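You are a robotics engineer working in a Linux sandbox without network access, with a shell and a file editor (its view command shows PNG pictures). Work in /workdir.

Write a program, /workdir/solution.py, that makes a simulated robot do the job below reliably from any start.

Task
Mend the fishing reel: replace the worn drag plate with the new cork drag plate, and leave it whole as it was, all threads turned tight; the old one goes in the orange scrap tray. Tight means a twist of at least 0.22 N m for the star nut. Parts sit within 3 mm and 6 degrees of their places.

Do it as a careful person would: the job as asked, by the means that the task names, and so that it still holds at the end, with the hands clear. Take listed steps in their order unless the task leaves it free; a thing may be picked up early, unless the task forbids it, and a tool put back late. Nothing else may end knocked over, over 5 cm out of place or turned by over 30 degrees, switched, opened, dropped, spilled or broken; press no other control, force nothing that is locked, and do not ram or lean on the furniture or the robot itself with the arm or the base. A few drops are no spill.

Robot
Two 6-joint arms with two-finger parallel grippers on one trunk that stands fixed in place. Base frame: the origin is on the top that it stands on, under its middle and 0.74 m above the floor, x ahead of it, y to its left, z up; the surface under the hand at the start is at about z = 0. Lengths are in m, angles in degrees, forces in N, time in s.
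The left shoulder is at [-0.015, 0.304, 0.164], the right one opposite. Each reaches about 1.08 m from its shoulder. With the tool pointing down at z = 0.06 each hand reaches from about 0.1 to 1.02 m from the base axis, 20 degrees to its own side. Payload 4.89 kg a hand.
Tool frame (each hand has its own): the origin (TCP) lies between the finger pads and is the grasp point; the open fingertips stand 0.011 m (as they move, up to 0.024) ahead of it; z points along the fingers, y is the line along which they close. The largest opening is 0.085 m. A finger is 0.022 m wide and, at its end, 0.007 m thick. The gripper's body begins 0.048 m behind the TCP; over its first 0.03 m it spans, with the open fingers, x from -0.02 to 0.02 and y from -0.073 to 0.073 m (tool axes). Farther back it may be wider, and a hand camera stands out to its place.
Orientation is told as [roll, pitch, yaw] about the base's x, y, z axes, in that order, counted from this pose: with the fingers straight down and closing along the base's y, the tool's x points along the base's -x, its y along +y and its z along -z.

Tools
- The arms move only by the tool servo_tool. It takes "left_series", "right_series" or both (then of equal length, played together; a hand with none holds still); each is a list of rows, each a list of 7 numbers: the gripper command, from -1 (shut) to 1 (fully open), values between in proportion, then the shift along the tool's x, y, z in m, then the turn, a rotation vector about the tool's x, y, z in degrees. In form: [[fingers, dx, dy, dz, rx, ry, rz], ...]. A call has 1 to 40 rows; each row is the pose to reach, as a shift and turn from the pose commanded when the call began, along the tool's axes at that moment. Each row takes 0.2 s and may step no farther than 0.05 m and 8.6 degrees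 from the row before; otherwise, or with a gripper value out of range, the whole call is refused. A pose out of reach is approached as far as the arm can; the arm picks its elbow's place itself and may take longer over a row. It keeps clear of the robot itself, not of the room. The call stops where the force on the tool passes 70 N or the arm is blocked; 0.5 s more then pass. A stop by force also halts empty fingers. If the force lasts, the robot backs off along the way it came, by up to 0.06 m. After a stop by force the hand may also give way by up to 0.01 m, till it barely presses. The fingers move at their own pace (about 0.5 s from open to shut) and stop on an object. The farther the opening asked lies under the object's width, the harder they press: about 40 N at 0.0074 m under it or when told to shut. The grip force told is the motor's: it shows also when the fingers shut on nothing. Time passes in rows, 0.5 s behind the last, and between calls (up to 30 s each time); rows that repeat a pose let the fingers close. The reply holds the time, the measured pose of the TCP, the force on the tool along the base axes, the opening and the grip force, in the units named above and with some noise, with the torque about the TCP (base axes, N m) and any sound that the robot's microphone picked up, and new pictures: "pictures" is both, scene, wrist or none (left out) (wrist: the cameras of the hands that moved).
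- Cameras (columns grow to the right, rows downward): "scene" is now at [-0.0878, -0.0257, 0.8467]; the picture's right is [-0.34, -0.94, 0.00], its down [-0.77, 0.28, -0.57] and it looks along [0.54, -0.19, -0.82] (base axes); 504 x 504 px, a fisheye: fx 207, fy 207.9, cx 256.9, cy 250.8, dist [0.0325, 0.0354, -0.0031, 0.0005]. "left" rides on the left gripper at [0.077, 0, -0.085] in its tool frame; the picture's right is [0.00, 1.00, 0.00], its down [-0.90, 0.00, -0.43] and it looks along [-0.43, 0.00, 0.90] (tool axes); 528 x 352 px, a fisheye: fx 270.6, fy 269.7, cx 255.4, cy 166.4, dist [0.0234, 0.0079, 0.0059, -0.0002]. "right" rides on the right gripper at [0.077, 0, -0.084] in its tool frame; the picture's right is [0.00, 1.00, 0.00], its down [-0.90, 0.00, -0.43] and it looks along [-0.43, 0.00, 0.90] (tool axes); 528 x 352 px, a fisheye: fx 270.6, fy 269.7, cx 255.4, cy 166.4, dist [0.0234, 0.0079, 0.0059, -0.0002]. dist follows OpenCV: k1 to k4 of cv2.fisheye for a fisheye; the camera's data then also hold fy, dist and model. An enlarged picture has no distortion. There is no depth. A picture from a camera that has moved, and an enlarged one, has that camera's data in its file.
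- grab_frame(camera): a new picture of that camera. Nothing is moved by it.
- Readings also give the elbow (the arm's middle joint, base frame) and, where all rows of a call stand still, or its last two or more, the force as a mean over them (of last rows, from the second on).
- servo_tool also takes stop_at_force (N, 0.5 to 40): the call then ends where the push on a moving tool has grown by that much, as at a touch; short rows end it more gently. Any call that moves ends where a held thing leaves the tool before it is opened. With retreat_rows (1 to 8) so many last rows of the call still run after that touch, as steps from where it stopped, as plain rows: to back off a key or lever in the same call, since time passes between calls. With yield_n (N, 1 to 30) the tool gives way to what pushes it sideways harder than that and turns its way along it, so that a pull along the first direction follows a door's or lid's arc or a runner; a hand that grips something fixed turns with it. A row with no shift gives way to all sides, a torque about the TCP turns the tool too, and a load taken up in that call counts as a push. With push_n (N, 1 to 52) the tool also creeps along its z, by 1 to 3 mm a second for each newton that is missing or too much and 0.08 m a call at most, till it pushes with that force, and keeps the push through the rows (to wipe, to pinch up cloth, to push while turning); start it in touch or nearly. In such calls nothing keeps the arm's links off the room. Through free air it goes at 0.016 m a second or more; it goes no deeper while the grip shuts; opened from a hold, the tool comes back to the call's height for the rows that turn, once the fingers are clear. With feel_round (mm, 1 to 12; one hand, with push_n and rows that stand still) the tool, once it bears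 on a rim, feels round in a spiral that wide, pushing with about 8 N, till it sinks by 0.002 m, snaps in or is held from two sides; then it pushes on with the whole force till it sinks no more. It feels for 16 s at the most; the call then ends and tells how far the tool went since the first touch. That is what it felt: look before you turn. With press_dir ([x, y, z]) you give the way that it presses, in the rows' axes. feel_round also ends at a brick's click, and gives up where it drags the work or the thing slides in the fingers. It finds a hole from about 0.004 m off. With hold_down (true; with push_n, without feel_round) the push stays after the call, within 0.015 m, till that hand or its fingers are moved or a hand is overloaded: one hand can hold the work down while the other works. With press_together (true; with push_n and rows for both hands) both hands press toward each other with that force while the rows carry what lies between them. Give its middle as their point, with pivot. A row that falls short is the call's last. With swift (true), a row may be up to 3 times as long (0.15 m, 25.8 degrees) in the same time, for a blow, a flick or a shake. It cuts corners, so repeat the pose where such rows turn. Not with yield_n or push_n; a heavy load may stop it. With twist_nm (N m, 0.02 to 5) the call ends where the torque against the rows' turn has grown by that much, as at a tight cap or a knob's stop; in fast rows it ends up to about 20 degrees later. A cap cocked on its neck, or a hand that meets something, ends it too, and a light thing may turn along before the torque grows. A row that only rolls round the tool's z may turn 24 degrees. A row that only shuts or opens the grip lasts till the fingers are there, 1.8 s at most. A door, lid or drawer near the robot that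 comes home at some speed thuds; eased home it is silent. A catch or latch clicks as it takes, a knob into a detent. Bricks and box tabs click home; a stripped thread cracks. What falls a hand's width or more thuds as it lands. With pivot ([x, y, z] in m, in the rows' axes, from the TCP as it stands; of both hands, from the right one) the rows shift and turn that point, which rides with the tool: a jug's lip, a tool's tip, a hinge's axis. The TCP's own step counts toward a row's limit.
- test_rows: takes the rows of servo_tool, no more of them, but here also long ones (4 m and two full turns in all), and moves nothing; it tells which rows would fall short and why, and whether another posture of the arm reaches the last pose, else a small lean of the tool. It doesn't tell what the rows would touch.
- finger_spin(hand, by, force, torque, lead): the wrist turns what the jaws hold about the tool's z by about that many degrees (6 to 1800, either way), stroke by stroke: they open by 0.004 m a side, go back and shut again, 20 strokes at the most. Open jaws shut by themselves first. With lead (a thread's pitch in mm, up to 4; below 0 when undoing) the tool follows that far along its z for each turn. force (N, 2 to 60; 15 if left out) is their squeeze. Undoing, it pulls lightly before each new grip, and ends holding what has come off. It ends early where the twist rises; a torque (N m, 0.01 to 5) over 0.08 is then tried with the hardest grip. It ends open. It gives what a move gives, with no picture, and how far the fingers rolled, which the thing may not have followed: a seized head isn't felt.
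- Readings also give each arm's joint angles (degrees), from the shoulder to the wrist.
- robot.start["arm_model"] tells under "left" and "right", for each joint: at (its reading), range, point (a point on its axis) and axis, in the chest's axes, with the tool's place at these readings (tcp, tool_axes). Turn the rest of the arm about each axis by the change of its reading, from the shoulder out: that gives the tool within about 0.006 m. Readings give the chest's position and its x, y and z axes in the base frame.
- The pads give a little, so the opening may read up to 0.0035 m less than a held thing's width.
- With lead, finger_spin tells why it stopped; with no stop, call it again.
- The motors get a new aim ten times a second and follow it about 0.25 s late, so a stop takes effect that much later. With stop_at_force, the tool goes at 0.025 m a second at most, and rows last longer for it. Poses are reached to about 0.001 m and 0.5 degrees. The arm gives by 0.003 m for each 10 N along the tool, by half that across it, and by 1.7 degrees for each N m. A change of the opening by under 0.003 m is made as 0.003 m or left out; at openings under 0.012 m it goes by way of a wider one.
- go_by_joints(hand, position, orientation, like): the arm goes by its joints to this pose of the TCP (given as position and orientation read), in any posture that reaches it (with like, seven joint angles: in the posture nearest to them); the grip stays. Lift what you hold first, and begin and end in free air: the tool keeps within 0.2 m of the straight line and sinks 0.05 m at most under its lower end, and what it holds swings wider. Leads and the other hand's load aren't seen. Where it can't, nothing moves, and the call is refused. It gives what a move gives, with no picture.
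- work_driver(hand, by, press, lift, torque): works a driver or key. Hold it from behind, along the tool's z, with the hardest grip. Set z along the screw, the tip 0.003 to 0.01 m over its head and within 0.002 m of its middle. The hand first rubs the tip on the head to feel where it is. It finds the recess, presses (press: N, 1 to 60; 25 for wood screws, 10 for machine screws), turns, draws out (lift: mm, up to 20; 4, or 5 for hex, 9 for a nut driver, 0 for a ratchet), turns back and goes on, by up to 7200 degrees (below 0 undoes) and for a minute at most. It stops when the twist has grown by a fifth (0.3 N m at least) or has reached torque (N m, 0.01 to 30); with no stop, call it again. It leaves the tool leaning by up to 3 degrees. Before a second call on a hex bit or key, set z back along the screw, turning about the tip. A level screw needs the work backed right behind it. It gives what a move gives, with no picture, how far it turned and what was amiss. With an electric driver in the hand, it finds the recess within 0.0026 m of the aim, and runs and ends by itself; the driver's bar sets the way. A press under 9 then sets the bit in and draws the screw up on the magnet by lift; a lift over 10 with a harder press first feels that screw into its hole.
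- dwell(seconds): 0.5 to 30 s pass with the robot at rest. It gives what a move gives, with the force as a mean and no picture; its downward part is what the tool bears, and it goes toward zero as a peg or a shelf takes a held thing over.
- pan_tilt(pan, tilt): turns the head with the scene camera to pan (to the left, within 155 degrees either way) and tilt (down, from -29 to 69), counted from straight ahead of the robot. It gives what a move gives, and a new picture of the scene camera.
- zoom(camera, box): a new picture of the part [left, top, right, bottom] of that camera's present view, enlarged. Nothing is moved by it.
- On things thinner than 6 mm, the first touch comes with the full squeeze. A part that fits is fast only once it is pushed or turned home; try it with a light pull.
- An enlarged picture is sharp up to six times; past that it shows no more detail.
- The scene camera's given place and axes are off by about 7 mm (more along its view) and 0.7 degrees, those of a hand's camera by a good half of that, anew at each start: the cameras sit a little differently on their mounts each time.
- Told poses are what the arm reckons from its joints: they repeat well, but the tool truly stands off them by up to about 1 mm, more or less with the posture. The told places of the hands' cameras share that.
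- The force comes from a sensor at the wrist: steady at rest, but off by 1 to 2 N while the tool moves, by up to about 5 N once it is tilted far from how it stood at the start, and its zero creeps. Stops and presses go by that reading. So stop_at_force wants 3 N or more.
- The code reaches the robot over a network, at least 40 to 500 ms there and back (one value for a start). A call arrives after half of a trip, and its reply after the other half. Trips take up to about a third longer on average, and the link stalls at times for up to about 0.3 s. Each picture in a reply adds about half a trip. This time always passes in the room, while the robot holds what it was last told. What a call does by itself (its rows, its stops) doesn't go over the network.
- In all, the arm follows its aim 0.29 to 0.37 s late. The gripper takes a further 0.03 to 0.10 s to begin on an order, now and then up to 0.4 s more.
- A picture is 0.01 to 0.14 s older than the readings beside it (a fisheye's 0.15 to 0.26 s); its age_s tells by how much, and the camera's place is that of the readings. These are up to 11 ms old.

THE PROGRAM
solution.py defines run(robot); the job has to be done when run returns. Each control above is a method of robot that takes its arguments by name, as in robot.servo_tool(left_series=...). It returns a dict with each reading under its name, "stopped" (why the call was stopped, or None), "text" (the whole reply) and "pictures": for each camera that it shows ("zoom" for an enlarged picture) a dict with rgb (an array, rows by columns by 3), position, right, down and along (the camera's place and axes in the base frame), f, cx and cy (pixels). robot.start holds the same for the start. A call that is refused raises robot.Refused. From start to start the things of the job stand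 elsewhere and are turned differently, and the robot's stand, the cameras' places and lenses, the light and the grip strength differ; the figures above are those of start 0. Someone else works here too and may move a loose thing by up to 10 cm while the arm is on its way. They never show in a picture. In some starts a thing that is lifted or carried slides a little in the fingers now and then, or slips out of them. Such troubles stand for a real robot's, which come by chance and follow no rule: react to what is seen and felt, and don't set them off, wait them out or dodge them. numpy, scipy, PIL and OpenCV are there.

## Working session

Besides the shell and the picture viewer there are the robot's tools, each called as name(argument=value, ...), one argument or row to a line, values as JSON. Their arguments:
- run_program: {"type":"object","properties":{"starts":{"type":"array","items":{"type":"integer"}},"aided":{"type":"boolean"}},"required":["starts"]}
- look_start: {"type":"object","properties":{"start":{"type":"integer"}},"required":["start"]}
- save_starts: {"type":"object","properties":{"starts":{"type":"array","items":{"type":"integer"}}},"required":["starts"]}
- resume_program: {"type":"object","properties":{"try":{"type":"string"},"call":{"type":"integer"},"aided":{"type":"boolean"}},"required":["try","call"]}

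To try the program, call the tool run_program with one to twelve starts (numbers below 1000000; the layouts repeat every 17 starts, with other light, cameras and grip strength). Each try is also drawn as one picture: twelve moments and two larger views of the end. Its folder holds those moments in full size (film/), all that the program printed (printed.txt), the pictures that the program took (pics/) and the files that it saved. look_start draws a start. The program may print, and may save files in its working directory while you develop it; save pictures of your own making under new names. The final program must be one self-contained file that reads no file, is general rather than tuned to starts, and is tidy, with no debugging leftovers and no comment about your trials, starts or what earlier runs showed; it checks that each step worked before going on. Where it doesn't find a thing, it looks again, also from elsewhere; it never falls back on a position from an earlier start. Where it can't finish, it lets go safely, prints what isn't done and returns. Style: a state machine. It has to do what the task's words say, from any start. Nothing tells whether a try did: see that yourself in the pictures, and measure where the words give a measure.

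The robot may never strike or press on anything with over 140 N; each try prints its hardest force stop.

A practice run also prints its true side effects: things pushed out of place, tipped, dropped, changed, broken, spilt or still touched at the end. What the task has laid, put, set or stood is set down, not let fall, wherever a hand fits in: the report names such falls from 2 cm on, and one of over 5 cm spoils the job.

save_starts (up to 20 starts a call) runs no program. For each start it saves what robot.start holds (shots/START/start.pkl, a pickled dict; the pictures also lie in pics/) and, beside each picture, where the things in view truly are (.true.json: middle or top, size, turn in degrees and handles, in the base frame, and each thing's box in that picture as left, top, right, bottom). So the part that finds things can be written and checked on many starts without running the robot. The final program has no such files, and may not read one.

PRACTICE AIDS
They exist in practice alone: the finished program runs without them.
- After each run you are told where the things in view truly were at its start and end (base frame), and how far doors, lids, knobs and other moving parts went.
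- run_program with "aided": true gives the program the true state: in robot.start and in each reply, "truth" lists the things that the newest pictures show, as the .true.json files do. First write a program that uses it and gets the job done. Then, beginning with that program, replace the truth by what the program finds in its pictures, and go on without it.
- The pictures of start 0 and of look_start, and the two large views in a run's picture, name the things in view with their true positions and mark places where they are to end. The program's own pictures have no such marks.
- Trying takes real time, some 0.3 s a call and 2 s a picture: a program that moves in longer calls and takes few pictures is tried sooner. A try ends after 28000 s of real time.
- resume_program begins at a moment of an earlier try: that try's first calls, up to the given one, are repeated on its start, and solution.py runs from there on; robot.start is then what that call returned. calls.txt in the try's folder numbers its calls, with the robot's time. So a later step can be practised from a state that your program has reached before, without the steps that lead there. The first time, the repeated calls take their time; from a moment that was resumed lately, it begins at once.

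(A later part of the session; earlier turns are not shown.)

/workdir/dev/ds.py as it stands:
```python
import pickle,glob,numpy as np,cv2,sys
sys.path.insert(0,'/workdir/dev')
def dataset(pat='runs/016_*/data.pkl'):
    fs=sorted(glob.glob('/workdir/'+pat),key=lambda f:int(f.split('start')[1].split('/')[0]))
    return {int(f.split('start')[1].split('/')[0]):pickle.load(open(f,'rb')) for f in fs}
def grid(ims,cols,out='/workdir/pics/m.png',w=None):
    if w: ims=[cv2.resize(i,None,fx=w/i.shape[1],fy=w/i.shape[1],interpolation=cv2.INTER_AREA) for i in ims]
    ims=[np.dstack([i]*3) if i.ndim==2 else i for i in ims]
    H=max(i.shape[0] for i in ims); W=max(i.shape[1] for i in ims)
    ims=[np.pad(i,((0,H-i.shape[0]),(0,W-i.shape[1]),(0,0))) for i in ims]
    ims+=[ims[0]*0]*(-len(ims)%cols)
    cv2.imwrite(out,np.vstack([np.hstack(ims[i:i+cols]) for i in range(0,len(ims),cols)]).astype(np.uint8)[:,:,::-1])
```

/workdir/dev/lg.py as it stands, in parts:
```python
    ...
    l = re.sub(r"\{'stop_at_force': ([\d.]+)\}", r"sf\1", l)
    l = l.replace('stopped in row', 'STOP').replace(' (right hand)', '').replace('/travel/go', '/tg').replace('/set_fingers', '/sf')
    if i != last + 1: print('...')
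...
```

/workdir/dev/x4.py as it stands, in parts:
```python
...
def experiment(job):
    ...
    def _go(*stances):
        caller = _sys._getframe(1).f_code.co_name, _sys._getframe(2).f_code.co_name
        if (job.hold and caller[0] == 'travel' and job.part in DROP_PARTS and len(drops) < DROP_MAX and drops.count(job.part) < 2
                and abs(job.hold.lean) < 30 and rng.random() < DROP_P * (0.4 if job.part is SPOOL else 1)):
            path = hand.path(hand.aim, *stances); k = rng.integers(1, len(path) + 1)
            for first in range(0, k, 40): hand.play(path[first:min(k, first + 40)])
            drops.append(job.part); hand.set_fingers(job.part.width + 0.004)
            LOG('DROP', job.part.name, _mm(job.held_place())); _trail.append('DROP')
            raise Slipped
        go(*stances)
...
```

run_program(
  starts=[0,2,3,5,6,12],
)

```text
start 0: the program ran to its end; ended at 486 s after 265 calls; force stops 0; side effects: none; picture: runs/026_start0/film.png
truly, at the start (base frame, m): new cork drag plate middle [0.234, -0.204, 0.005], turned 114.0 degrees; reel spool middle [0.18, -0.102, 0.072], turned -45.0 degrees; brass collar middle [0.18, -0.102, 0.097], turned -45.0 degrees; star nut middle [0.18, -0.102, 0.109], turned -45.0 degrees; scrap top [0.364, -0.412, 0.004], turned -47.0 degrees; reel leaflet middle [0.37, 0.003, 0.133], turned -47.0 degrees; blue fishing line spool middle [0.742, -0.191, 0.011], turned -45.0 degrees; orange scrap tray middle [0.364, -0.412, 0.01], turned -47.0 degrees
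truly, at the end (base frame, m): new cork drag plate middle [0.181, -0.102, 0.045], turned 142.0 degrees; reel spool middle [0.18, -0.103, 0.072], turned -45.0 degrees; brass collar middle [0.181, -0.103, 0.097], turned -15.0 degrees; star nut middle [0.18, -0.102, 0.109], turned -119.0 degrees; worn drag plate middle [0.365, -0.412, 0.009], turned -150.0 degrees; scrap top [0.364, -0.412, 0.004], turned -47.0 degrees; reel leaflet middle [0.37, 0.003, 0.133], turned -47.0 degrees
Done: the cork plate is in, the star nut is tight and the worn plate lies in the tray.
t=485 calls=265 setbacks=1 DROP Slipped@park:star recover:star

start 2: the program ran to its end; ended at 536 s after 332 calls; force stops 0; side effects: none; picture: runs/026_start2/film.png
truly, at the start (base frame, m): new cork drag plate middle [0.21, -0.312, 0.005], turned -141.0 degrees; reel spool middle [0.251, -0.173, 0.072], turned -45.0 degrees; brass collar middle [0.251, -0.173, 0.097], turned -45.0 degrees; star nut middle [0.251, -0.173, 0.109], turned -45.0 degrees; scrap top [0.45, -0.386, 0.004], turned -51.0 degrees; blue fishing line spool middle [0.813, -0.262, 0.011], turned -45.0 degrees; reel leaflet middle [0.472, 0.055, 0.133], turned -31.0 degrees; orange scrap tray middle [0.45, -0.386, 0.01], turned -51.0 degrees
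truly, at the end (base frame, m): new cork drag plate middle [0.251, -0.173, 0.045], turned -111.0 degrees; reel spool middle [0.251, -0.173, 0.072], turned -45.0 degrees; brass collar middle [0.252, -0.173, 0.097], turned -139.0 degrees; star nut middle [0.251, -0.173, 0.109], turned 154.0 degrees; worn drag plate middle [0.452, -0.388, 0.009], turned -90.0 degrees; scrap top [0.45, -0.386, 0.004], turned -51.0 degrees; reel leaflet middle [0.472, 0.055, 0.133], turned -31.0 degrees; orange scrap tray middle [0.45, -0.386, 0.01], turned -51.0 degrees
Done: the cork plate is in, the star nut is tight and the worn plate lies in the tray.
t=536 calls=332 setbacks=2 DROP Slipped@put_on:coll recover:coll DROP Slipped@put_on:star recover:star rescue:star

start 3: the program ran to its end; ended at 738 s after 441 calls; force stops 0; side effects: none; picture: runs/026_start3/film.png
truly, at the start (base frame, m): new cork drag plate middle [0.242, -0.333, 0.005], turned -58.0 degrees; reel spool middle [0.251, -0.173, 0.072], turned -45.0 degrees; brass collar middle [0.251, -0.173, 0.097], turned -45.0 degrees; star nut middle [0.251, -0.173, 0.109], turned -45.0 degrees; scrap top [0.566, -0.314, 0.004], turned -30.0 degrees; reel leaflet middle [0.511, 0.038, 0.133], turned -46.0 degrees; orange scrap tray middle [0.566, -0.314, 0.01], turned -30.0 degrees
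truly, at the end (base frame, m): new cork drag plate middle [0.251, -0.173, 0.045], turned -27.0 degrees; reel spool middle [0.251, -0.173, 0.072], turned -45.0 degrees; brass collar middle [0.251, -0.173, 0.097], turned -155.0 degrees; star nut middle [0.251, -0.173, 0.109], turned 147.0 degrees; worn drag plate middle [0.568, -0.315, 0.009], turned -70.0 degrees; scrap top [0.566, -0.314, 0.004], turned -30.0 degrees; reel leaflet middle [0.511, 0.038, 0.133], turned -46.0 degrees
Done: the cork plate is in, the star nut is tight and the worn plate lies in the tray.
t=738 calls=441 setbacks=6 DROP Slipped@park:spoo recover:spoo DROP Slipped@scrap:worn recover:worn rescue:worn DROP Slipped@scrap:worn recover:worn DROP Slipped@put_on:cork recover:cork rescue:cork DROP Slipped@put_on:coll recover:coll

start 5: the program ran to its end; ended at 869 s after 480 calls; force stops 0; side effects: none; picture: runs/026_start5/film.png
truly, at the start (base frame, m): new cork drag plate middle [0.209, -0.178, 0.005], turned 154.0 degrees; reel spool middle [0.18, -0.102, 0.072], turned -45.0 degrees; brass collar middle [0.18, -0.102, 0.097], turned -45.0 degrees; star nut middle [0.18, -0.102, 0.109], turned -45.0 degrees; scrap top [0.332, -0.334, 0.004], turned -157.0 degrees; reel leaflet middle [0.362, 0.034, 0.133], turned -50.0 degrees; orange scrap tray middle [0.332, -0.334, 0.01], turned -157.0 degrees
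truly, at the end (base frame, m): new cork drag plate middle [0.18, -0.102, 0.045], turned 169.0 degrees; reel spool middle [0.18, -0.102, 0.072], turned -45.0 degrees; brass collar middle [0.181, -0.102, 0.097], turned -39.0 degrees; star nut middle [0.18, -0.102, 0.109], turned -116.0 degrees; worn drag plate middle [0.333, -0.332, 0.009], turned -114.0 degrees; scrap top [0.332, -0.334, 0.004], turned -157.0 degrees; reel leaflet middle [0.362, 0.034, 0.133], turned -50.0 degrees; orange scrap tray middle [0.332, -0.334, 0.01], turned -157.0 degrees
Done: the cork plate is in, the star nut is tight and the worn plate lies in the tray.
t=869 calls=480 setbacks=8 DROP Slipped@park:coll recover:coll Slipped@lift_off:spoo recover:spoo DROP Slipped@scrap:worn recover:worn rescue:worn DROP Slipped@scrap:worn recover:worn rescue:worn DROP Slipped@put_on:coll recover:coll Slipped@fetch:star recover:star DROP Slipped@put_on:star recover:star

start 6: the program ran to its end; ended at 1591 s after 1149 calls; force stops 2, the hardest at 70 N; side effects: none; picture: runs/026_start6/film.png
truly, at the start (base frame, m): new cork drag plate middle [0.255, -0.245, 0.005], turned -8.0 degrees; reel spool middle [0.305, -0.1, 0.072], turned -90.0 degrees; brass collar middle [0.305, -0.1, 0.097], turned -90.0 degrees; star nut middle [0.305, -0.1, 0.109], turned -90.0 degrees; scrap top [0.425, -0.449, 0.004], turned -85.0 degrees; blue fishing line spool middle [0.64, -0.56, 0.011], turned -90.0 degrees; reel leaflet middle [0.616, -0.103, 0.133], turned -103.0 degrees; orange scrap tray middle [0.425, -0.449, 0.01], turned -85.0 degrees
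truly, at the end (base frame, m): new cork drag plate middle [0.305, -0.1, 0.045], turned -2.0 degrees; reel spool middle [0.306, -0.1, 0.073], turned -101.0 degrees; brass collar middle [0.305, -0.1, 0.097], turned 113.0 degrees; star nut middle [0.305, -0.101, 0.109], turned -9.0 degrees; worn drag plate middle [0.425, -0.449, 0.009], turned -165.0 degrees; scrap top [0.425, -0.449, 0.004], turned -85.0 degrees; reel leaflet middle [0.616, -0.103, 0.133], turned -103.0 degrees; orange scrap tray middle [0.425, -0.449, 0.01], turned -85.0 degrees
Not done, because the star nut keeps getting lost: the star nut has not been tightened.
t=1591 calls=1149 setbacks=41 DROP Slipped@park:star recover:star DROP Slipped@park:coll recover:coll Slipped@fetch:spoo recover:spoo DROP Slipped@put_on:spoo recover:spoo DROP Slipped@put_on:star recover:star rescue:star Slipped@screw:star recover:star Slipped@screw:star recover:star Slipped@screw:star recover:star Slipped@screw:star recover:star Slipped@screw:star recover:star Slipped@screw:star recover:star Slipped@screw:star recover:star Slipped@screw:star recover:star Slipped@screw:star recover:star Slipped@screw:star recover:star Slipped@screw:star recover:star Slipped@screw:star recover:star Slipped@screw:star recover:star Slipped@screw:star recover:star Slipped@screw:star recover:star Slipped@screw:star recover:star Slipped@screw:star recover:star Slipped@screw:star recover:star Slipped@screw:star recover:star Slipped@screw:star recover:star Slipped@screw:star recover:star Slipped@screw:star recover:star Slipped@screw:star recover:star Slipped@screw:star recover:star Slipped@screw:star recover:star Slipped@screw:star recover:star Slipped@screw:star recover:star Slipped@screw:star recover:star Slipped@screw:star recover:star Slipped@screw:star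 recover:star Slipped@screw:star recover:star Slipped@screw:star recover:star Slipped@screw:star recover:star Slipped@screw:star recover:star Slipped@screw:star recover:star Slipped@screw:star give_up:star

start 12: the program ran to its end; ended at 556 s after 371 calls; force stops 0; side effects: none; picture: runs/026_start12/film.png
truly, at the start (base frame, m): new cork drag plate middle [0.13, -0.276, 0.005], turned 10.0 degrees; reel spool middle [0.305, -0.15, 0.072], turned -90.0 degrees; brass collar middle [0.305, -0.15, 0.097], turned -90.0 degrees; star nut middle [0.305, -0.15, 0.109], turned -90.0 degrees; scrap top [0.321, -0.354, 0.004], turned -94.0 degrees; reel leaflet middle [0.617, -0.034, 0.133], turned -95.0 degrees; blue fishing line spool middle [0.64, -0.61, 0.011], turned -90.0 degrees; orange scrap tray middle [0.321, -0.354, 0.01], turned -94.0 degrees
truly, at the end (base frame, m): new cork drag plate middle [0.304, -0.15, 0.045], turned 10.0 degrees; reel spool middle [0.305, -0.15, 0.072], turned -90.0 degrees; brass collar middle [0.305, -0.15, 0.097], turned 121.0 degrees; star nut middle [0.305, -0.15, 0.109], turned 151.0 degrees; worn drag plate middle [0.32, -0.356, 0.009], turned -114.0 degrees; scrap top [0.321, -0.354, 0.004], turned -94.0 degrees; orange scrap tray middle [0.321, -0.354, 0.01], turned -94.0 degrees; reel leaflet middle [0.617, -0.034, 0.133], turned -95.0 degrees
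Done: the cork plate is in, the star nut is tight and the worn plate lies in the tray.
t=556 calls=371 setbacks=5 DROP Slipped@park:star recover:star DROP Slipped@park:coll recover:coll rescue:coll DROP Slipped@scrap:worn recover:worn DROP Slipped@scrap:worn recover:worn DROP Slipped@put_on:spoo recover:spoo
```

```bash
cd /workdir && n=$(grep -n 'DROP star' runs/026_start6/log.txt | tail -1 | cut -d: -f1) && sed -n "$n,+125p" runs/026_start6/log.txt | sed -E "s/ T \[([^,]*), ([^,]*), ([^]]*)\]/ Tz \3/; s/\{'stop_at_force': ([0-9.]+)\}/sf\1/; s/stopped in row/STOP/; s/ \(right hand\)//; s/\{'position[^}]*\}//; s/\/travel\/go/\/tg/; s/set_fingers/sf/" | grep -v viewpoints | cut -c1-200
```

```text
DROP star nut [285.5 -73.9 124.8]
!! put_on Slipped()
== recover star nut call 297
298 448.6 recover/release/sf 1  [285.7 -73.9 148.7] [0.1, 0.2, -161.0] F [-0.2, -0.3, 0.2] Tz 0.0 w62.6 f0 j-161  
299 449.7 recover/rise/go 2  [285.5 -74.0 178.3] [0.1, 0.2, -161.0] F [0.3, -0.6, -0.2] Tz 0.0 w62.6 f0 j-161  
301 452.7 recover/face/tg 11  [224.7 -97.5 173.1] [0.1, -0.1, 120.2] F [0.7, -0.6, 0.0] Tz 0.0 w62.6 f0 j-79  
   see44 recover/see_on_spindle/see star nut NO [304.5 -100.7 100.3] off [-0.5 -0.5 -6.7] edge [ 0.31 -0.01] col 0.00 
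   likely45 star nut 3 [274.0 -70.0 86.0]
   loc46 recover/search/examine star nut 3 at [274.0 -70.0 86.0] score 0.80 [273.5 -70.5 82.4] yaw 10 tilt 2 fall -118
== rescue star nut call 320
323 484.8 rescue/approach/tg 8  [272.5 -71.9 130.0] [-2.2, 0.0, 159.7] F [-0.1, -0.3, 0.3] Tz 0.0 w62.6 f0 j-121  
324 485.7 rescue/grip/settle 0 {'hand': 'right', 'position': [0.27273230056372355, -0.07195071113978103, 0.13003854574111784], 'like': [38.7, -6.8, 0.0, 130.5, 125.5, 88.9, -121.0], 'orientation': [-1
325 488.2 rescue/grip/probe 9 sf8.0 [272.9 -70.8 100.0] [-2.1, 0.1, 159.8] F [-0.1, -0.3, 0.2] Tz 0.01 w62.6 f0 j-121  
326 489.9 rescue/grip/shut/sf 1  [273.0 -70.8 100.4] [-2.1, 0.1, 159.8] F [0.2, -0.3, 0.9] Tz 0.02 w45.9 f44 j-121  
327 492.4 rescue/probe 9 sf12.0 [272.9 -72.1 130.4] [-2.1, 0.1, 159.8] F [0.0, -0.8, -0.8] Tz 0.01 w45.9 f44 j-121  
== park star nut call 327
329 495.1 park/set_down/tg 8  [279.8 10.3 53.5] [0.0, -0.1, 149.8] F [-0.3, -0.9, 0.1] Tz 0.01 w45.9 f44 j-103  
330 497.7 park/set_down/probe 11 sf4.0 [280.0 10.1 23.3] [0.0, -0.1, 149.8] F [0.1, -0.9, 0.9] Tz 0.01 w45.9 f44 j-103 STOP 10: the force on the tool changed by as much as was asked; the commanded pos
331 498.8 park/set_down/release/sf 1  [279.9 10.1 23.2] [0.0, -0.1, 149.8] F [0.0, -0.9, 0.2] Tz 0.01 w61.5 f0 j-103  
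332 499.9 park/set_down/rise/go 2  [279.5 9.9 53.3] [0.0, -0.1, 149.8] F [0.3, -0.5, -0.2] Tz 0.0 w61.5 f0 j-103  
   see47 park/look_again/see_lying/see star nut OK [279.9 10.0 0.0] off [-0.3 0.1 0.0] edge [0.72 0.51] col 1.00 yaw -1.1
== fetch star nut call 333
336 503.7 fetch/approach/tg 13  [279.4 9.8 53.5] [0.0, -0.1, 59.0] F [-0.1, -0.8, -0.2] Tz 0.0 w61.5 f0 j-12  
   see48 fetch/look_again/see_lying/see star nut OK [279.5 9.9 0.0] off [-0.4 -0.1 0.0] edge [0.83 0.65] col 1.00 yaw -1.2
338 504.9 fetch/grip/settle 0 {'hand': 'right', 'position': [0.2795376082766472, 0.009908756180319575, 0.053641273108262555], 'like': [46.8, 12.5, 0.0, 123.8, 136.4, 90.0, -12.2], 'orientation': [0.0,
339 507.4 fetch/grip/probe 9 sf8.0 [279.6 10.0 23.6] [0.0, -0.1, 59.1] F [0.1, -0.6, 0.2] Tz 0.02 w61.5 f0 j-12  
340 509.1 fetch/grip/shut/sf 1  [279.6 10.0 23.8] [0.0, -0.1, 58.7] F [0.0, -0.4, 0.1] Tz 0.0 w43.9 f44 j-12  
341 510.2 fetch/go 2  [279.5 10.1 43.7] [0.0, -0.1, 58.7] F [0.1, -0.3, -0.5] Tz 0.0 w43.9 f44 j-12  
   see49 fetch/check_hold/see star nut OK [279.6 9.9 19.7] off [0.1 -0.1 -0.2] edge [0.83 0.67] col 1.00 yaw -1.5
== put_on star nut call 342
344 515.4 put_on/tg 20  [304.7 -100.2 151.4] [0.0, 0.0, -165.2] F [-0.2, 0.1, -0.3] Tz 0.01 w43.9 f43 j-162  
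   see50 put_on/check_hold/see star nut OK [304.8 -100.0 127.4] off [0.0 0.0 0.0] edge [0.83 0.68] col 1.00 yaw 14.7
346 516.5 put_on/slide_down/settle 0 {'hand': 'right', 'position': [0.3049096678053823, -0.10037524392646004, 0.15145977086137175], 'like': [33.1, -8.5, 0.0, 127.6, 119.1, 90.0, -161.7], 'orientation'
347 518.4 put_on/slide_down/probe 6 sf4.0 [304.7 -100.3 131.4] [0.0, 0.0, -165.3] F [0.2, 0.0, -0.1] Tz 0.02 w43.9 f44 j-162  
== screw star nut call 347
348 524.7 screw/turn_nut/spin 28 {'twist_nm': 0.15, 'push_n': 4.0} [304.9 -100.5 126.8] [-0.1, -0.1, -131.8] F [0.1, -1.1, 3.5] Tz 0.02 w43.9 f44 j165  
349 526.0 screw/probe 3 sf4.0 [304.8 -100.5 130.0] [0.0, 0.0, -131.6] F [0.0, -0.3, -0.3] Tz 0.0 w43.9 f43 j165  
350 527.2 screw/probe 3 sf4.0 [305.1 -100.2 126.9] [0.0, 0.0, -131.6] F [0.1, -0.4, 0.7] Tz 0.02 w43.9 f44 j165 STOP 3: the force on the tool changed by as much as was asked; the commanded pose now li
351 528.3 screw/regrip_nut/release/sf 1  [305.1 -100.2 126.8] [0.0, 0.0, -131.6] F [-0.2, -0.3, 0.1] Tz 0.02 w62.6 f0 j165  
352 531.8 screw/regrip_nut/spin 14  [305.1 -99.9 126.7] [0.3, -0.2, 168.7] F [0.3, -0.5, 0.1] Tz 0.0 w62.6 f0 j-136  
353 532.8 screw/regrip_nut/settle 0 {'hand': 'right', 'position': [0.3050204428766991, -0.10020062317030178, 0.13414127310826257], 'like': [33.1, -6.0, 0.0, 129.7, 123.3, 90.0, -135.6], 'orientation':
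354 534.5 screw/regrip_nut/shut/sf 1  [308.9 -86.5 146.8] [-3.0, 0.4, 168.2] F [5.0, 43.9, 23.2] Tz -0.07 w2.4 f39 j-135  
!! screw Slipped()
== recover star nut call 354
355 535.8 recover/release/sf 1  [304.9 -100.1 134.1] [-0.1, -0.2, 168.6] F [0.0, -0.6, 0.3] Tz 0.02 w62.6 f0 j-136  
356 536.9 recover/rise/go 2  [305.1 -100.0 164.4] [-0.1, -0.2, 168.6] F [-0.4, -0.5, -0.6] Tz 0.01 w62.6 f0 j-136  
358 539.3 recover/face/tg 8  [221.1 -94.8 172.7] [-0.2, 0.1, 119.6] F [-0.1, -0.4, 0.4] Tz 0.01 w62.6 f0 j-78  
   see51 recover/see_on_spindle/see star nut OK [304.6 -100.7 102.5] off [-0.4 -0.5 -4.5] edge [0.74 0.58] col 1.00 yaw 46.3
== screw star nut call 359
362 541.5 screw/grip_on_spindle/approach/tg 5  [304.7 -100.7 156.8] [-0.1, 0.3, 149.6] F [-0.1, -0.5, 0.2] Tz 0.01 w62.6 f0 j-116  
   see52 screw/grip_on_spindle/see_on_spindle/see star nut OK [305.1 -100.6 103.2] off [0.1 -0.4 -3.8] edge [0.7  0.53] col 1.00 yaw 46.0
366 544.1 screw/grip_on_spindle/approach/tg 7  [305.1 -99.8 156.6] [-0.2, 0.3, 105.6] F [0.5, -0.1, 0.1] Tz 0.01 w62.6 f0 j-72  
   see53 screw/grip_on_spindle/see_on_spindle/see star nut OK [305.1 -100.6 103.0] off [0.1 -0.4 -4.0] edge [0.74 0.57] col 1.00 yaw 46.1
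368 545.4 screw/grip_on_spindle/grip/settle 0 {'hand': 'right', 'position': [0.3050204428766991, -0.10020062317030178, 0.15664127310826256], 'like': [33.4, -8.8, 0.0, 127.0, 118.3, 90.3, -72.2], 'orie
369 547.9 screw/grip_on_spindle/grip/probe 9 sf8.0 [305.0 -100.1 127.1] [0.2, 0.0, 106.2] F [-0.1, -0.1, 0.4] Tz 0.02 w62.6 f0 j-73  
370 549.6 screw/grip_on_spindle/grip/shut/sf 1  [305.1 -100.0 127.1] [0.3, 0.0, 106.2] F [-0.5, -0.6, 2.9] Tz 0.02 w43.5 f43 j-73  
371 554.3 screw/turn_nut/spin 20 {'twist_nm': 0.15, 'push_n': 4.0} [305.1 -100.5 127.1] [0.3, 0.1, -132.1] F [-0.4, -0.6, 3.6] Tz 0.03 w43.5 f44 j165  
372 555.6 screw/probe 3 sf4.0 [304.9 -100.5 130.0] [0.2, 0.1, -131.9] F [0.3, 0.0, -0.5] Tz 0.0 w43.5 f44 j165  
373 556.9 screw/probe 3 sf4.0 [305.0 -100.5 127.1] [0.2, 0.1, -131.8] F [0.2, -0.8, 1.1] Tz 0.02 w43.5 f44 j165 STOP 3: the force on the tool changed by as much as was asked; the commanded pose now li
374 558.0 screw/regrip_nut/release/sf 1  [305.1 -100.5 127.0] [0.2, 0.1, -131.8] F [0.2, -0.8, 0.4] Tz 0.01 w62.6 f0 j165  
375 561.5 screw/regrip_nut/spin 14  [305.2 -100.3 126.9] [0.2, 0.2, 168.4] F [0.1, -0.8, -0.1] Tz 0.01 w62.6 f0 j-135  
376 562.4 screw/regrip_nut/settle 0 {'hand': 'right', 'position': [0.3050204428766991, -0.10020062317030178, 0.13414127310826257], 'like': [33.3, -6.1, 0.0, 129.8, 123.6, 90.3, -135.2], 'orientation':
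377 564.5 screw/regrip_nut/shut/sf 1  [303.5 -108.7 141.2] [1.6, 0.2, 168.0] F [-9.4, -38.4, 25.2] Tz 0.03 w18.7 f37 j-135  
!! screw Slipped()
== recover star nut call 377
378 566.8 recover/release/sf 1  [302.8 -111.2 144.2] [2.4, 0.1, 168.0] F [-0.1, -0.7, -0.2] Tz 0.01 w61.5 f0 j-135  
379 567.9 recover/rise/go 2  [304.9 -100.9 164.3] [0.0, -0.2, 168.0] F [-0.1, -0.6, 0.0] Tz -0.01 w61.5 f0 j-135  
381 570.4 recover/face/tg 8  [219.6 -94.2 172.4] [-0.3, 0.1, 120.1] F [0.2, -0.8, 0.0] Tz 0.01 w61.5 f0 j-78  
   see54 recover/see_on_spindle/see star nut OK [305.3 -100.5 102.8] off [0.3 -0.3 -4.2] edge [0.74 0.6 ] col 1.00 yaw 22.9
== screw star nut call 382
385 572.6 screw/grip_on_spindle/approach/tg 5  [304.9 -100.6 156.4] [0.0, 0.3, 149.7] F [-0.4, 0.0, -0.1] Tz 0.01 w61.5 f0 j-116  
   see55 screw/grip_on_spindle/see_on_spindle/see star nut OK [305.3 -100.3 103.0] off [0.3 -0.1 -4.0] edge [0.73 0.54] col 1.00 yaw 23.4
389 574.2 screw/grip_on_spindle/approach/tg 2  [304.8 -100.5 156.5] [-0.1, 0.3, 143.6] F [-0.3, -0.4, 0.2] Tz 0.02 w61.5 f0 j-110  
   see56 screw/grip_on_spindle/see_on_spindle/see star nut OK [305.5 -100.2 103.0] off [0.5 0.0 -4.0] edge [0.73 0.52] col 1.00 yaw 23.3
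391 575.4 screw/grip_on_spindle/grip/settle 0 {'hand': 'right', 'position': [0.3050204428766991, -0.10020062317030178, 0.15664127310826256], 'like': [33.3, -8.9, 0.0, 127.2, 118.5, 90.3, -110.3], 'ori
392 577.9 screw/grip_on_spindle/grip/probe 9 sf8.0 [305.2 -100.5 126.7] [0.0, -0.1, 143.2] F [0.1, -0.3, 0.2] Tz 0.01 w61.5 f0 j-110  
393 579.6 screw/grip_on_spindle/grip/shut/sf 1  [305.2 -100.4 126.8] [0.0, -0.1, 143.2] F [0.0, -0.4, 0.3] Tz 0.02 w43.5 f44 j-110  
394 584.9 screw/turn_nut/spin 23 {'twist_nm': 0.15, 'push_n': 4.0} [304.9 -100.3 126.7] [-0.3, -0.1, -131.9] F [-0.5, -1.2, 3.8] Tz 0.03 w43.5 f43 j165  
395 586.2 screw/probe 3 sf4.0 [304.7 -100.3 129.1] [-0.2, -0.1, -131.6] F [-0.1, -0.7, -0.4] Tz 0.0 w43.5 f44 j165  
396 587.5 screw/probe 3 sf4.0 [304.8 -100.0 126.5] [-0.2, -0.1, -131.6] F [0.3, -0.6, 0.8] Tz 0.01 w43.5 f43 j165 STOP 3: the force on the tool changed by as much as was asked; the commanded pose now 
397 588.5 screw/regrip_nut/release/sf 1  [304.8 -100.0 126.4] [-0.2, -0.1, -131.6] F [0.0, -0.6, 0.5] Tz 0.01 w62.6 f0 j165  
398 592.1 screw/regrip_nut/spin 14  [304.7 -99.7 126.2] [0.0, -0.4, 168.7] F [0.1, -0.7, 0.1] Tz 0.02 w62.6 f0 j-136  
399 593.0 screw/regrip_nut/settle 0 {'hand': 'right', 'position': [0.3050204428766991, -0.10020062317030178, 0.13414127310826257], 'like': [33.0, -6.1, 0.0, 129.8, 123.4, 89.7, -135.7], 'orientation':
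400 594.1 screw/regrip_nut/shut/sf 1  [303.4 -109.5 141.2] [1.4, -0.1, 168.0] F [-11.1, -40.5, 26.0] Tz 0.04 w18.0 f43 j-135  
!! screw Slipped()
== recover star nut call 400
401 596.0 recover/release/sf 1  [303.4 -109.3 140.9] [1.6, -0.1, 168.1] F [-0.3, -0.6, -0.2] Tz 0.03 w62.9 f0 j-135  
402 597.1 recover/rise/go 2  [305.3 -101.1 164.0] [0.1, 0.1, 168.1] F [0.3, -0.3, -0.7] Tz 0.0 w62.9 f0 j-135  
404 599.5 recover/face/tg 8  [218.6 -94.4 173.2] [0.0, -0.2, 120.0] F [0.6, -0.7, -0.2] Tz 0.01 w62.9 f0 j-78  
   see57 recover/see_on_spindle/see star nut OK [305.0 -100.4 102.5] off [-0.0 -0.2 -4.5] edge [0.74 0.59] col 1.00 yaw 46.6
== screw star nut call 405
408 601.8 screw/grip_on_spindle/approach/tg 5  [304.6 -100.6 156.8] [-0.2, -0.4, 150.0] F [-0.2, -0.3, 0.4] Tz 0.01 w62.9 f0 j-117  
   see58 screw/grip_on_spindle/see_on_spindle/see star nut OK [305.3 -100.4 103.5] off [0.3 -0.2 -3.5] edge [0.71 0.55] col 1.00 yaw 46.4
412 604.4 screw/grip_on_spindle/approach/tg 7  [304.6 -100.3 156.6] [0.0, -0.2, 106.7] F [-0.3, -0.3, 0.2] Tz 0.0 w62.9 f0 j-74  
   see59 screw/grip_on_spindle/see_on_spindle/see star nut OK [305.1 -100.4 103.0] off [0.1 -0.2 -4.0] edge [0.72 0.58] col 1.00 yaw 46.6
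414 605.6 screw/grip_on_spindle/grip/settle 0 {'hand': 'right', 'position': [0.3050204428766991, -0.10020062317030178, 0.15664127310826256], 'like': [33.0, -8.9, 0.0, 127.2, 118.2, 89.8, -73.6], 'orie
415 608.1 screw/grip_on_spindle/grip/probe 9 sf8.0 [304.9 -100.0 127.0] [0.0, -0.2, 106.7] F [0.1, -0.3, 0.4] Tz 0.03 w62.9 f0 j-74  
416 609.8 screw/grip_on_spindle/grip/shut/sf 1  [304.9 -99.9 127.2] [0.0, -0.2, 106.7] F [0.5, -0.1, 0.3] Tz 0.02 w43.5 f44 j-74  
417 614.5 screw/turn_nut/spin 20 {'twist_nm': 0.15, 'push_n': 4.0} [304.7 -100.4 127.1] [0.2, -0.1, -132.3] F [-0.2, -1.0, 4.1] Tz 0.02 w43.5 f44 j166  
418 615.9 screw/probe 3 sf4.0 [304.6 -100.4 129.1] [0.3, -0.1, -132.0] F [0.1, -0.8, 0.0] Tz 0.0 w43.5 f43 j165  
419 617.0 screw/probe 3 sf4.0 [304.6 -100.4 127.1] [0.3, -0.1, -132.0] F [0.3, -0.4, 0.6] Tz 0.0 w43.5 f43 j165 STOP 3: the force on the tool changed by as much as was asked; the commanded pose now li
420 618.1 screw/regrip_nut/release/sf 1  [304.6 -100.4 127.1] [0.3, -0.1, -132.0] F [0.3, -0.6, 0.1] Tz 0.0 w62.6 f0 j165  
421 621.6 screw/regrip_nut/spin 14  [304.7 -100.2 126.9] [0.1, 0.2, 168.2] F [0.2, -0.4, 0.3] Tz 0.02 w62.6 f0 j-135  
422 622.6 screw/regrip_nut/settle 0 {'hand': 'right', 'position': [0.3050204428766991, -0.10020062317030178, 0.13414127310826257], 'like': [33.3, -6.3, 0.0, 130.0, 123.8, 90.2, -134.9], 'orientation':
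423 624.3 screw/regrip_nut/shut/sf 1  [305.8 -99.7 138.8] [0.0, 0.0, 168.0] F [-1.2, -1.1, 12.6] Tz 0.02 w0.0 f34 j-135  
!! screw Slipped()
== recover star nut call 423
424 626.1 recover/release/sf 1  [305.8 -99.7 138.8] [0.1, -0.1, 168.0] F [0.3, -0.3, -0.2] Tz 0.01 w62.6 f0 j-135  
425 627.2 recover/rise/go 2  [305.3 -100.6 164.0] [0.1, -0.1, 168.0] F [0.4, -0.4, -0.2] Tz 0.01 w62.6 f0 j-135  
427 629.7 recover/face/tg 8  [220.0 -93.8 173.1] [-0.1, 0.0, 119.8] F [0.4, -0.5, -0.3] Tz 0.02 w62.6 f0 j-78  
   see60 recover/see_on_spindle/see star nut OK [305.1 -100.4 102.5] off [0.1 -0.2 -4.5] edge [0.75 0.59] col 1.00 yaw 47.4
== screw star nut call 428
431 631.9 screw/grip_on_spindle/approach/tg 5  [305.1 -99.5 156.5] [-0.3, 0.0, 149.6] F [0.2, -0.5, 0.0] Tz 0.01 w62.6 f0 j-117  
   see61 screw/grip_on_spindle/see_on_spindle/see star nut OK [305.6 -100.3 103.2] off [0.5 -0.1 -3.8] edge [0.68 0.54] col 1.00 yaw 47.0
435 634.5 screw/grip_on_spindle/approach/tg 7  [304.9 -99.7 156.4] [-0.4, 0.0, 106.9] F [0.4, -0.4, -0.4] Tz 0.01 w62.6 f0 j-74  
   see62 screw/grip_on_spindle/see_on_spindle/see star nut OK [305.3 -100.4 103.0] off [0.3 -0.2 -4.0] edge [0.74 0.6 ] col 1.00 yaw 47.2
437 635.8 screw/grip_on_spindle/grip/settle 0 {'hand': 'right', 'position': [0.3050204428766991, -0.10020062317030178, 0.15664127310826256], 'like': [33.2, -9.0, 0.0, 127.3, 118.7, 90.1, -73.7], 'orie
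438 638.3 screw/grip_on_spindle/grip/probe 9 sf8.0 [304.9 -100.3 126.9] [-0.4, 0.0, 107.0] F [0.3, -0.3, 0.5] Tz 0.01 w62.6 f0 j-74  
439 640.0 screw/grip_on_spindle/grip/shut/sf 1  [305.1 -100.0 127.2] [-0.2, -0.2, 107.0] F [0.1, -0.5, 2.9] Tz 0.02 w43.9 f43 j-74  
440 644.7 screw/turn_nut/spin 20 {'twist_nm': 0.15, 'push_n': 4.0} [305.2 -100.6 127.2] [-0.2, -0.1, -132.0] F [-0.3, -0.8, 4.1] Tz 0.04 w43.9 f44 j165  
```

```bash
cd /workdir && cat dev/dd.py | head -40; grep -h 'put_on/slide_down/probe' runs/026_start*/log.txt runs/024_start*/log.txt | grep 'w4[34]' | sed -E "s/ F .* w/ w/" | cut -c1-140; python dev/show.py 026_start6 47 48 49 50 026_start6 3 4
```

```text
import sys; sys.path.insert(0,'dev')
from ds import *
exec(''.join(open(f).read() for f in sorted(glob.glob('src/*.py'))))
PARTS={p.name:p for p in (NUT,COLLAR,SPOOL,WORN,CORK)}
def drops(pat='runs/02*_*/drops.pkl'):
    out=[]
    for f in sorted(glob.glob(pat)):
        for k,d in enumerate(pickle.load(open(f,'rb'))):
            d['id']=f.split('/')[1].replace('_start','.')[1:]+'.%d'%k; d['part']=PARTS[d['part']]
            d['wide']=[View(*v) for v in d['wide']]; d['close']=[View(*v) for v in d['close']]; out.append(d)
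    return out
def label(im,t):
    im=(255*(im/255.)**.7).astype(np.uint8).copy(); cv2.putText(im,t,(4,30),0,1.0,(255,255,0),2); return im
if __name__=='__main__':
    D=[d for d in drops() if d['truth']['tilt']>3 or d['part'] is SPOOL]; ims=[]
    for d in D:
        for v in d['close'][:2]: ims.append(label(v.lens['rgb'],'%s t%d'%(d['id'],d['truth']['tilt'])))
    print(len(D),[len(d['close']) for d in D]); grid(ims,8,w=230)
219 367.6 put_on/slide_down/probe 6 {'stop_at_force': 4.0} [180.1 -102.9 134.5] [0.0, 0.0, -150.2] was asked; the commanded pose now lies on
324 450.0 put_on/slide_down/probe 7 {'stop_at_force': 4.0} [305.3 -149.8 138.5] [0.2, 0.1, 179.9] was asked; the commanded pose now lies on 
287 430.7 put_on/slide_down/probe 6 {'stop_at_force': 4.0} [250.6 -173.3 134.0] [-0.1, 0.0, -180.0] was asked; the commanded pose now lies o
395 624.8 put_on/slide_down/probe 6 {'stop_at_force': 4.0} [251.1 -173.2 134.2] [0.1, 0.0, -179.9] was asked; the commanded pose now lies on
434 750.5 put_on/slide_down/probe 6 {'stop_at_force': 4.0} [180.2 -102.7 129.7] [0.0, -0.1, -150.0] was asked; the commanded pose now lies o
347 518.4 put_on/slide_down/probe 6 {'stop_at_force': 4.0} [304.7 -100.3 131.4] [0.0, 0.0, -165.3] w43.9 f44 j-162  
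258 360.1 put_on/slide_down/probe 6 {'stop_at_force': 4.0} [301.4 -149.7 137.9] [0.3, -0.2, 179.8] was asked; the commanded pose now lies on
261 369.9 put_on/slide_down/probe 4 {'stop_at_force': 6.0} [305.3 -150.0 133.9] [0.1, 0.0, -179.8] was asked; the commanded pose now lies on
264 376.3 put_on/slide_down/probe 4 {'stop_at_force': 8.0} [305.3 -150.1 133.7] [0.0, 0.1, -179.8] was asked; the commanded pose now lies on
267 381.6 put_on/slide_down/probe 4 {'stop_at_force': 10.0} [305.3 -150.1 133.7] [0.0, 0.0, 179.7] was asked; the commanded pose now lies on
290 409.6 put_on/slide_down/probe 6 {'stop_at_force': 4.0} [305.1 -149.7 131.5] [0.4, 0.1, -179.8] was asked; the commanded pose now lies on
229 316.6 put_on/slide_down/probe 6 {'stop_at_force': 4.0} [304.8 -149.2 134.2] [0.3, -0.2, 179.8] was asked; the commanded pose now lies on
201 356.7 put_on/slide_down/probe 6 {'stop_at_force': 4.0} [179.5 -102.7 134.4] [0.2, 0.3, -150.6] was asked; the commanded pose now lies on
216 318.7 put_on/slide_down/probe 7 {'stop_at_force': 4.0} [250.2 -173.5 133.8] [-0.1, -0.6, 179.8] was asked; the commanded pose now lies o
227 401.9 put_on/slide_down/probe 7 {'stop_at_force': 4.0} [179.7 -102.8 134.6] [-0.1, 0.2, -150.2] was asked; the commanded pose now lies o
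255 382.1 put_on/slide_down/probe 7 {'stop_at_force': 4.0} [180.4 -102.5 133.6] [0.0, 0.0, -150.3] was asked; the commanded pose now lies on
```

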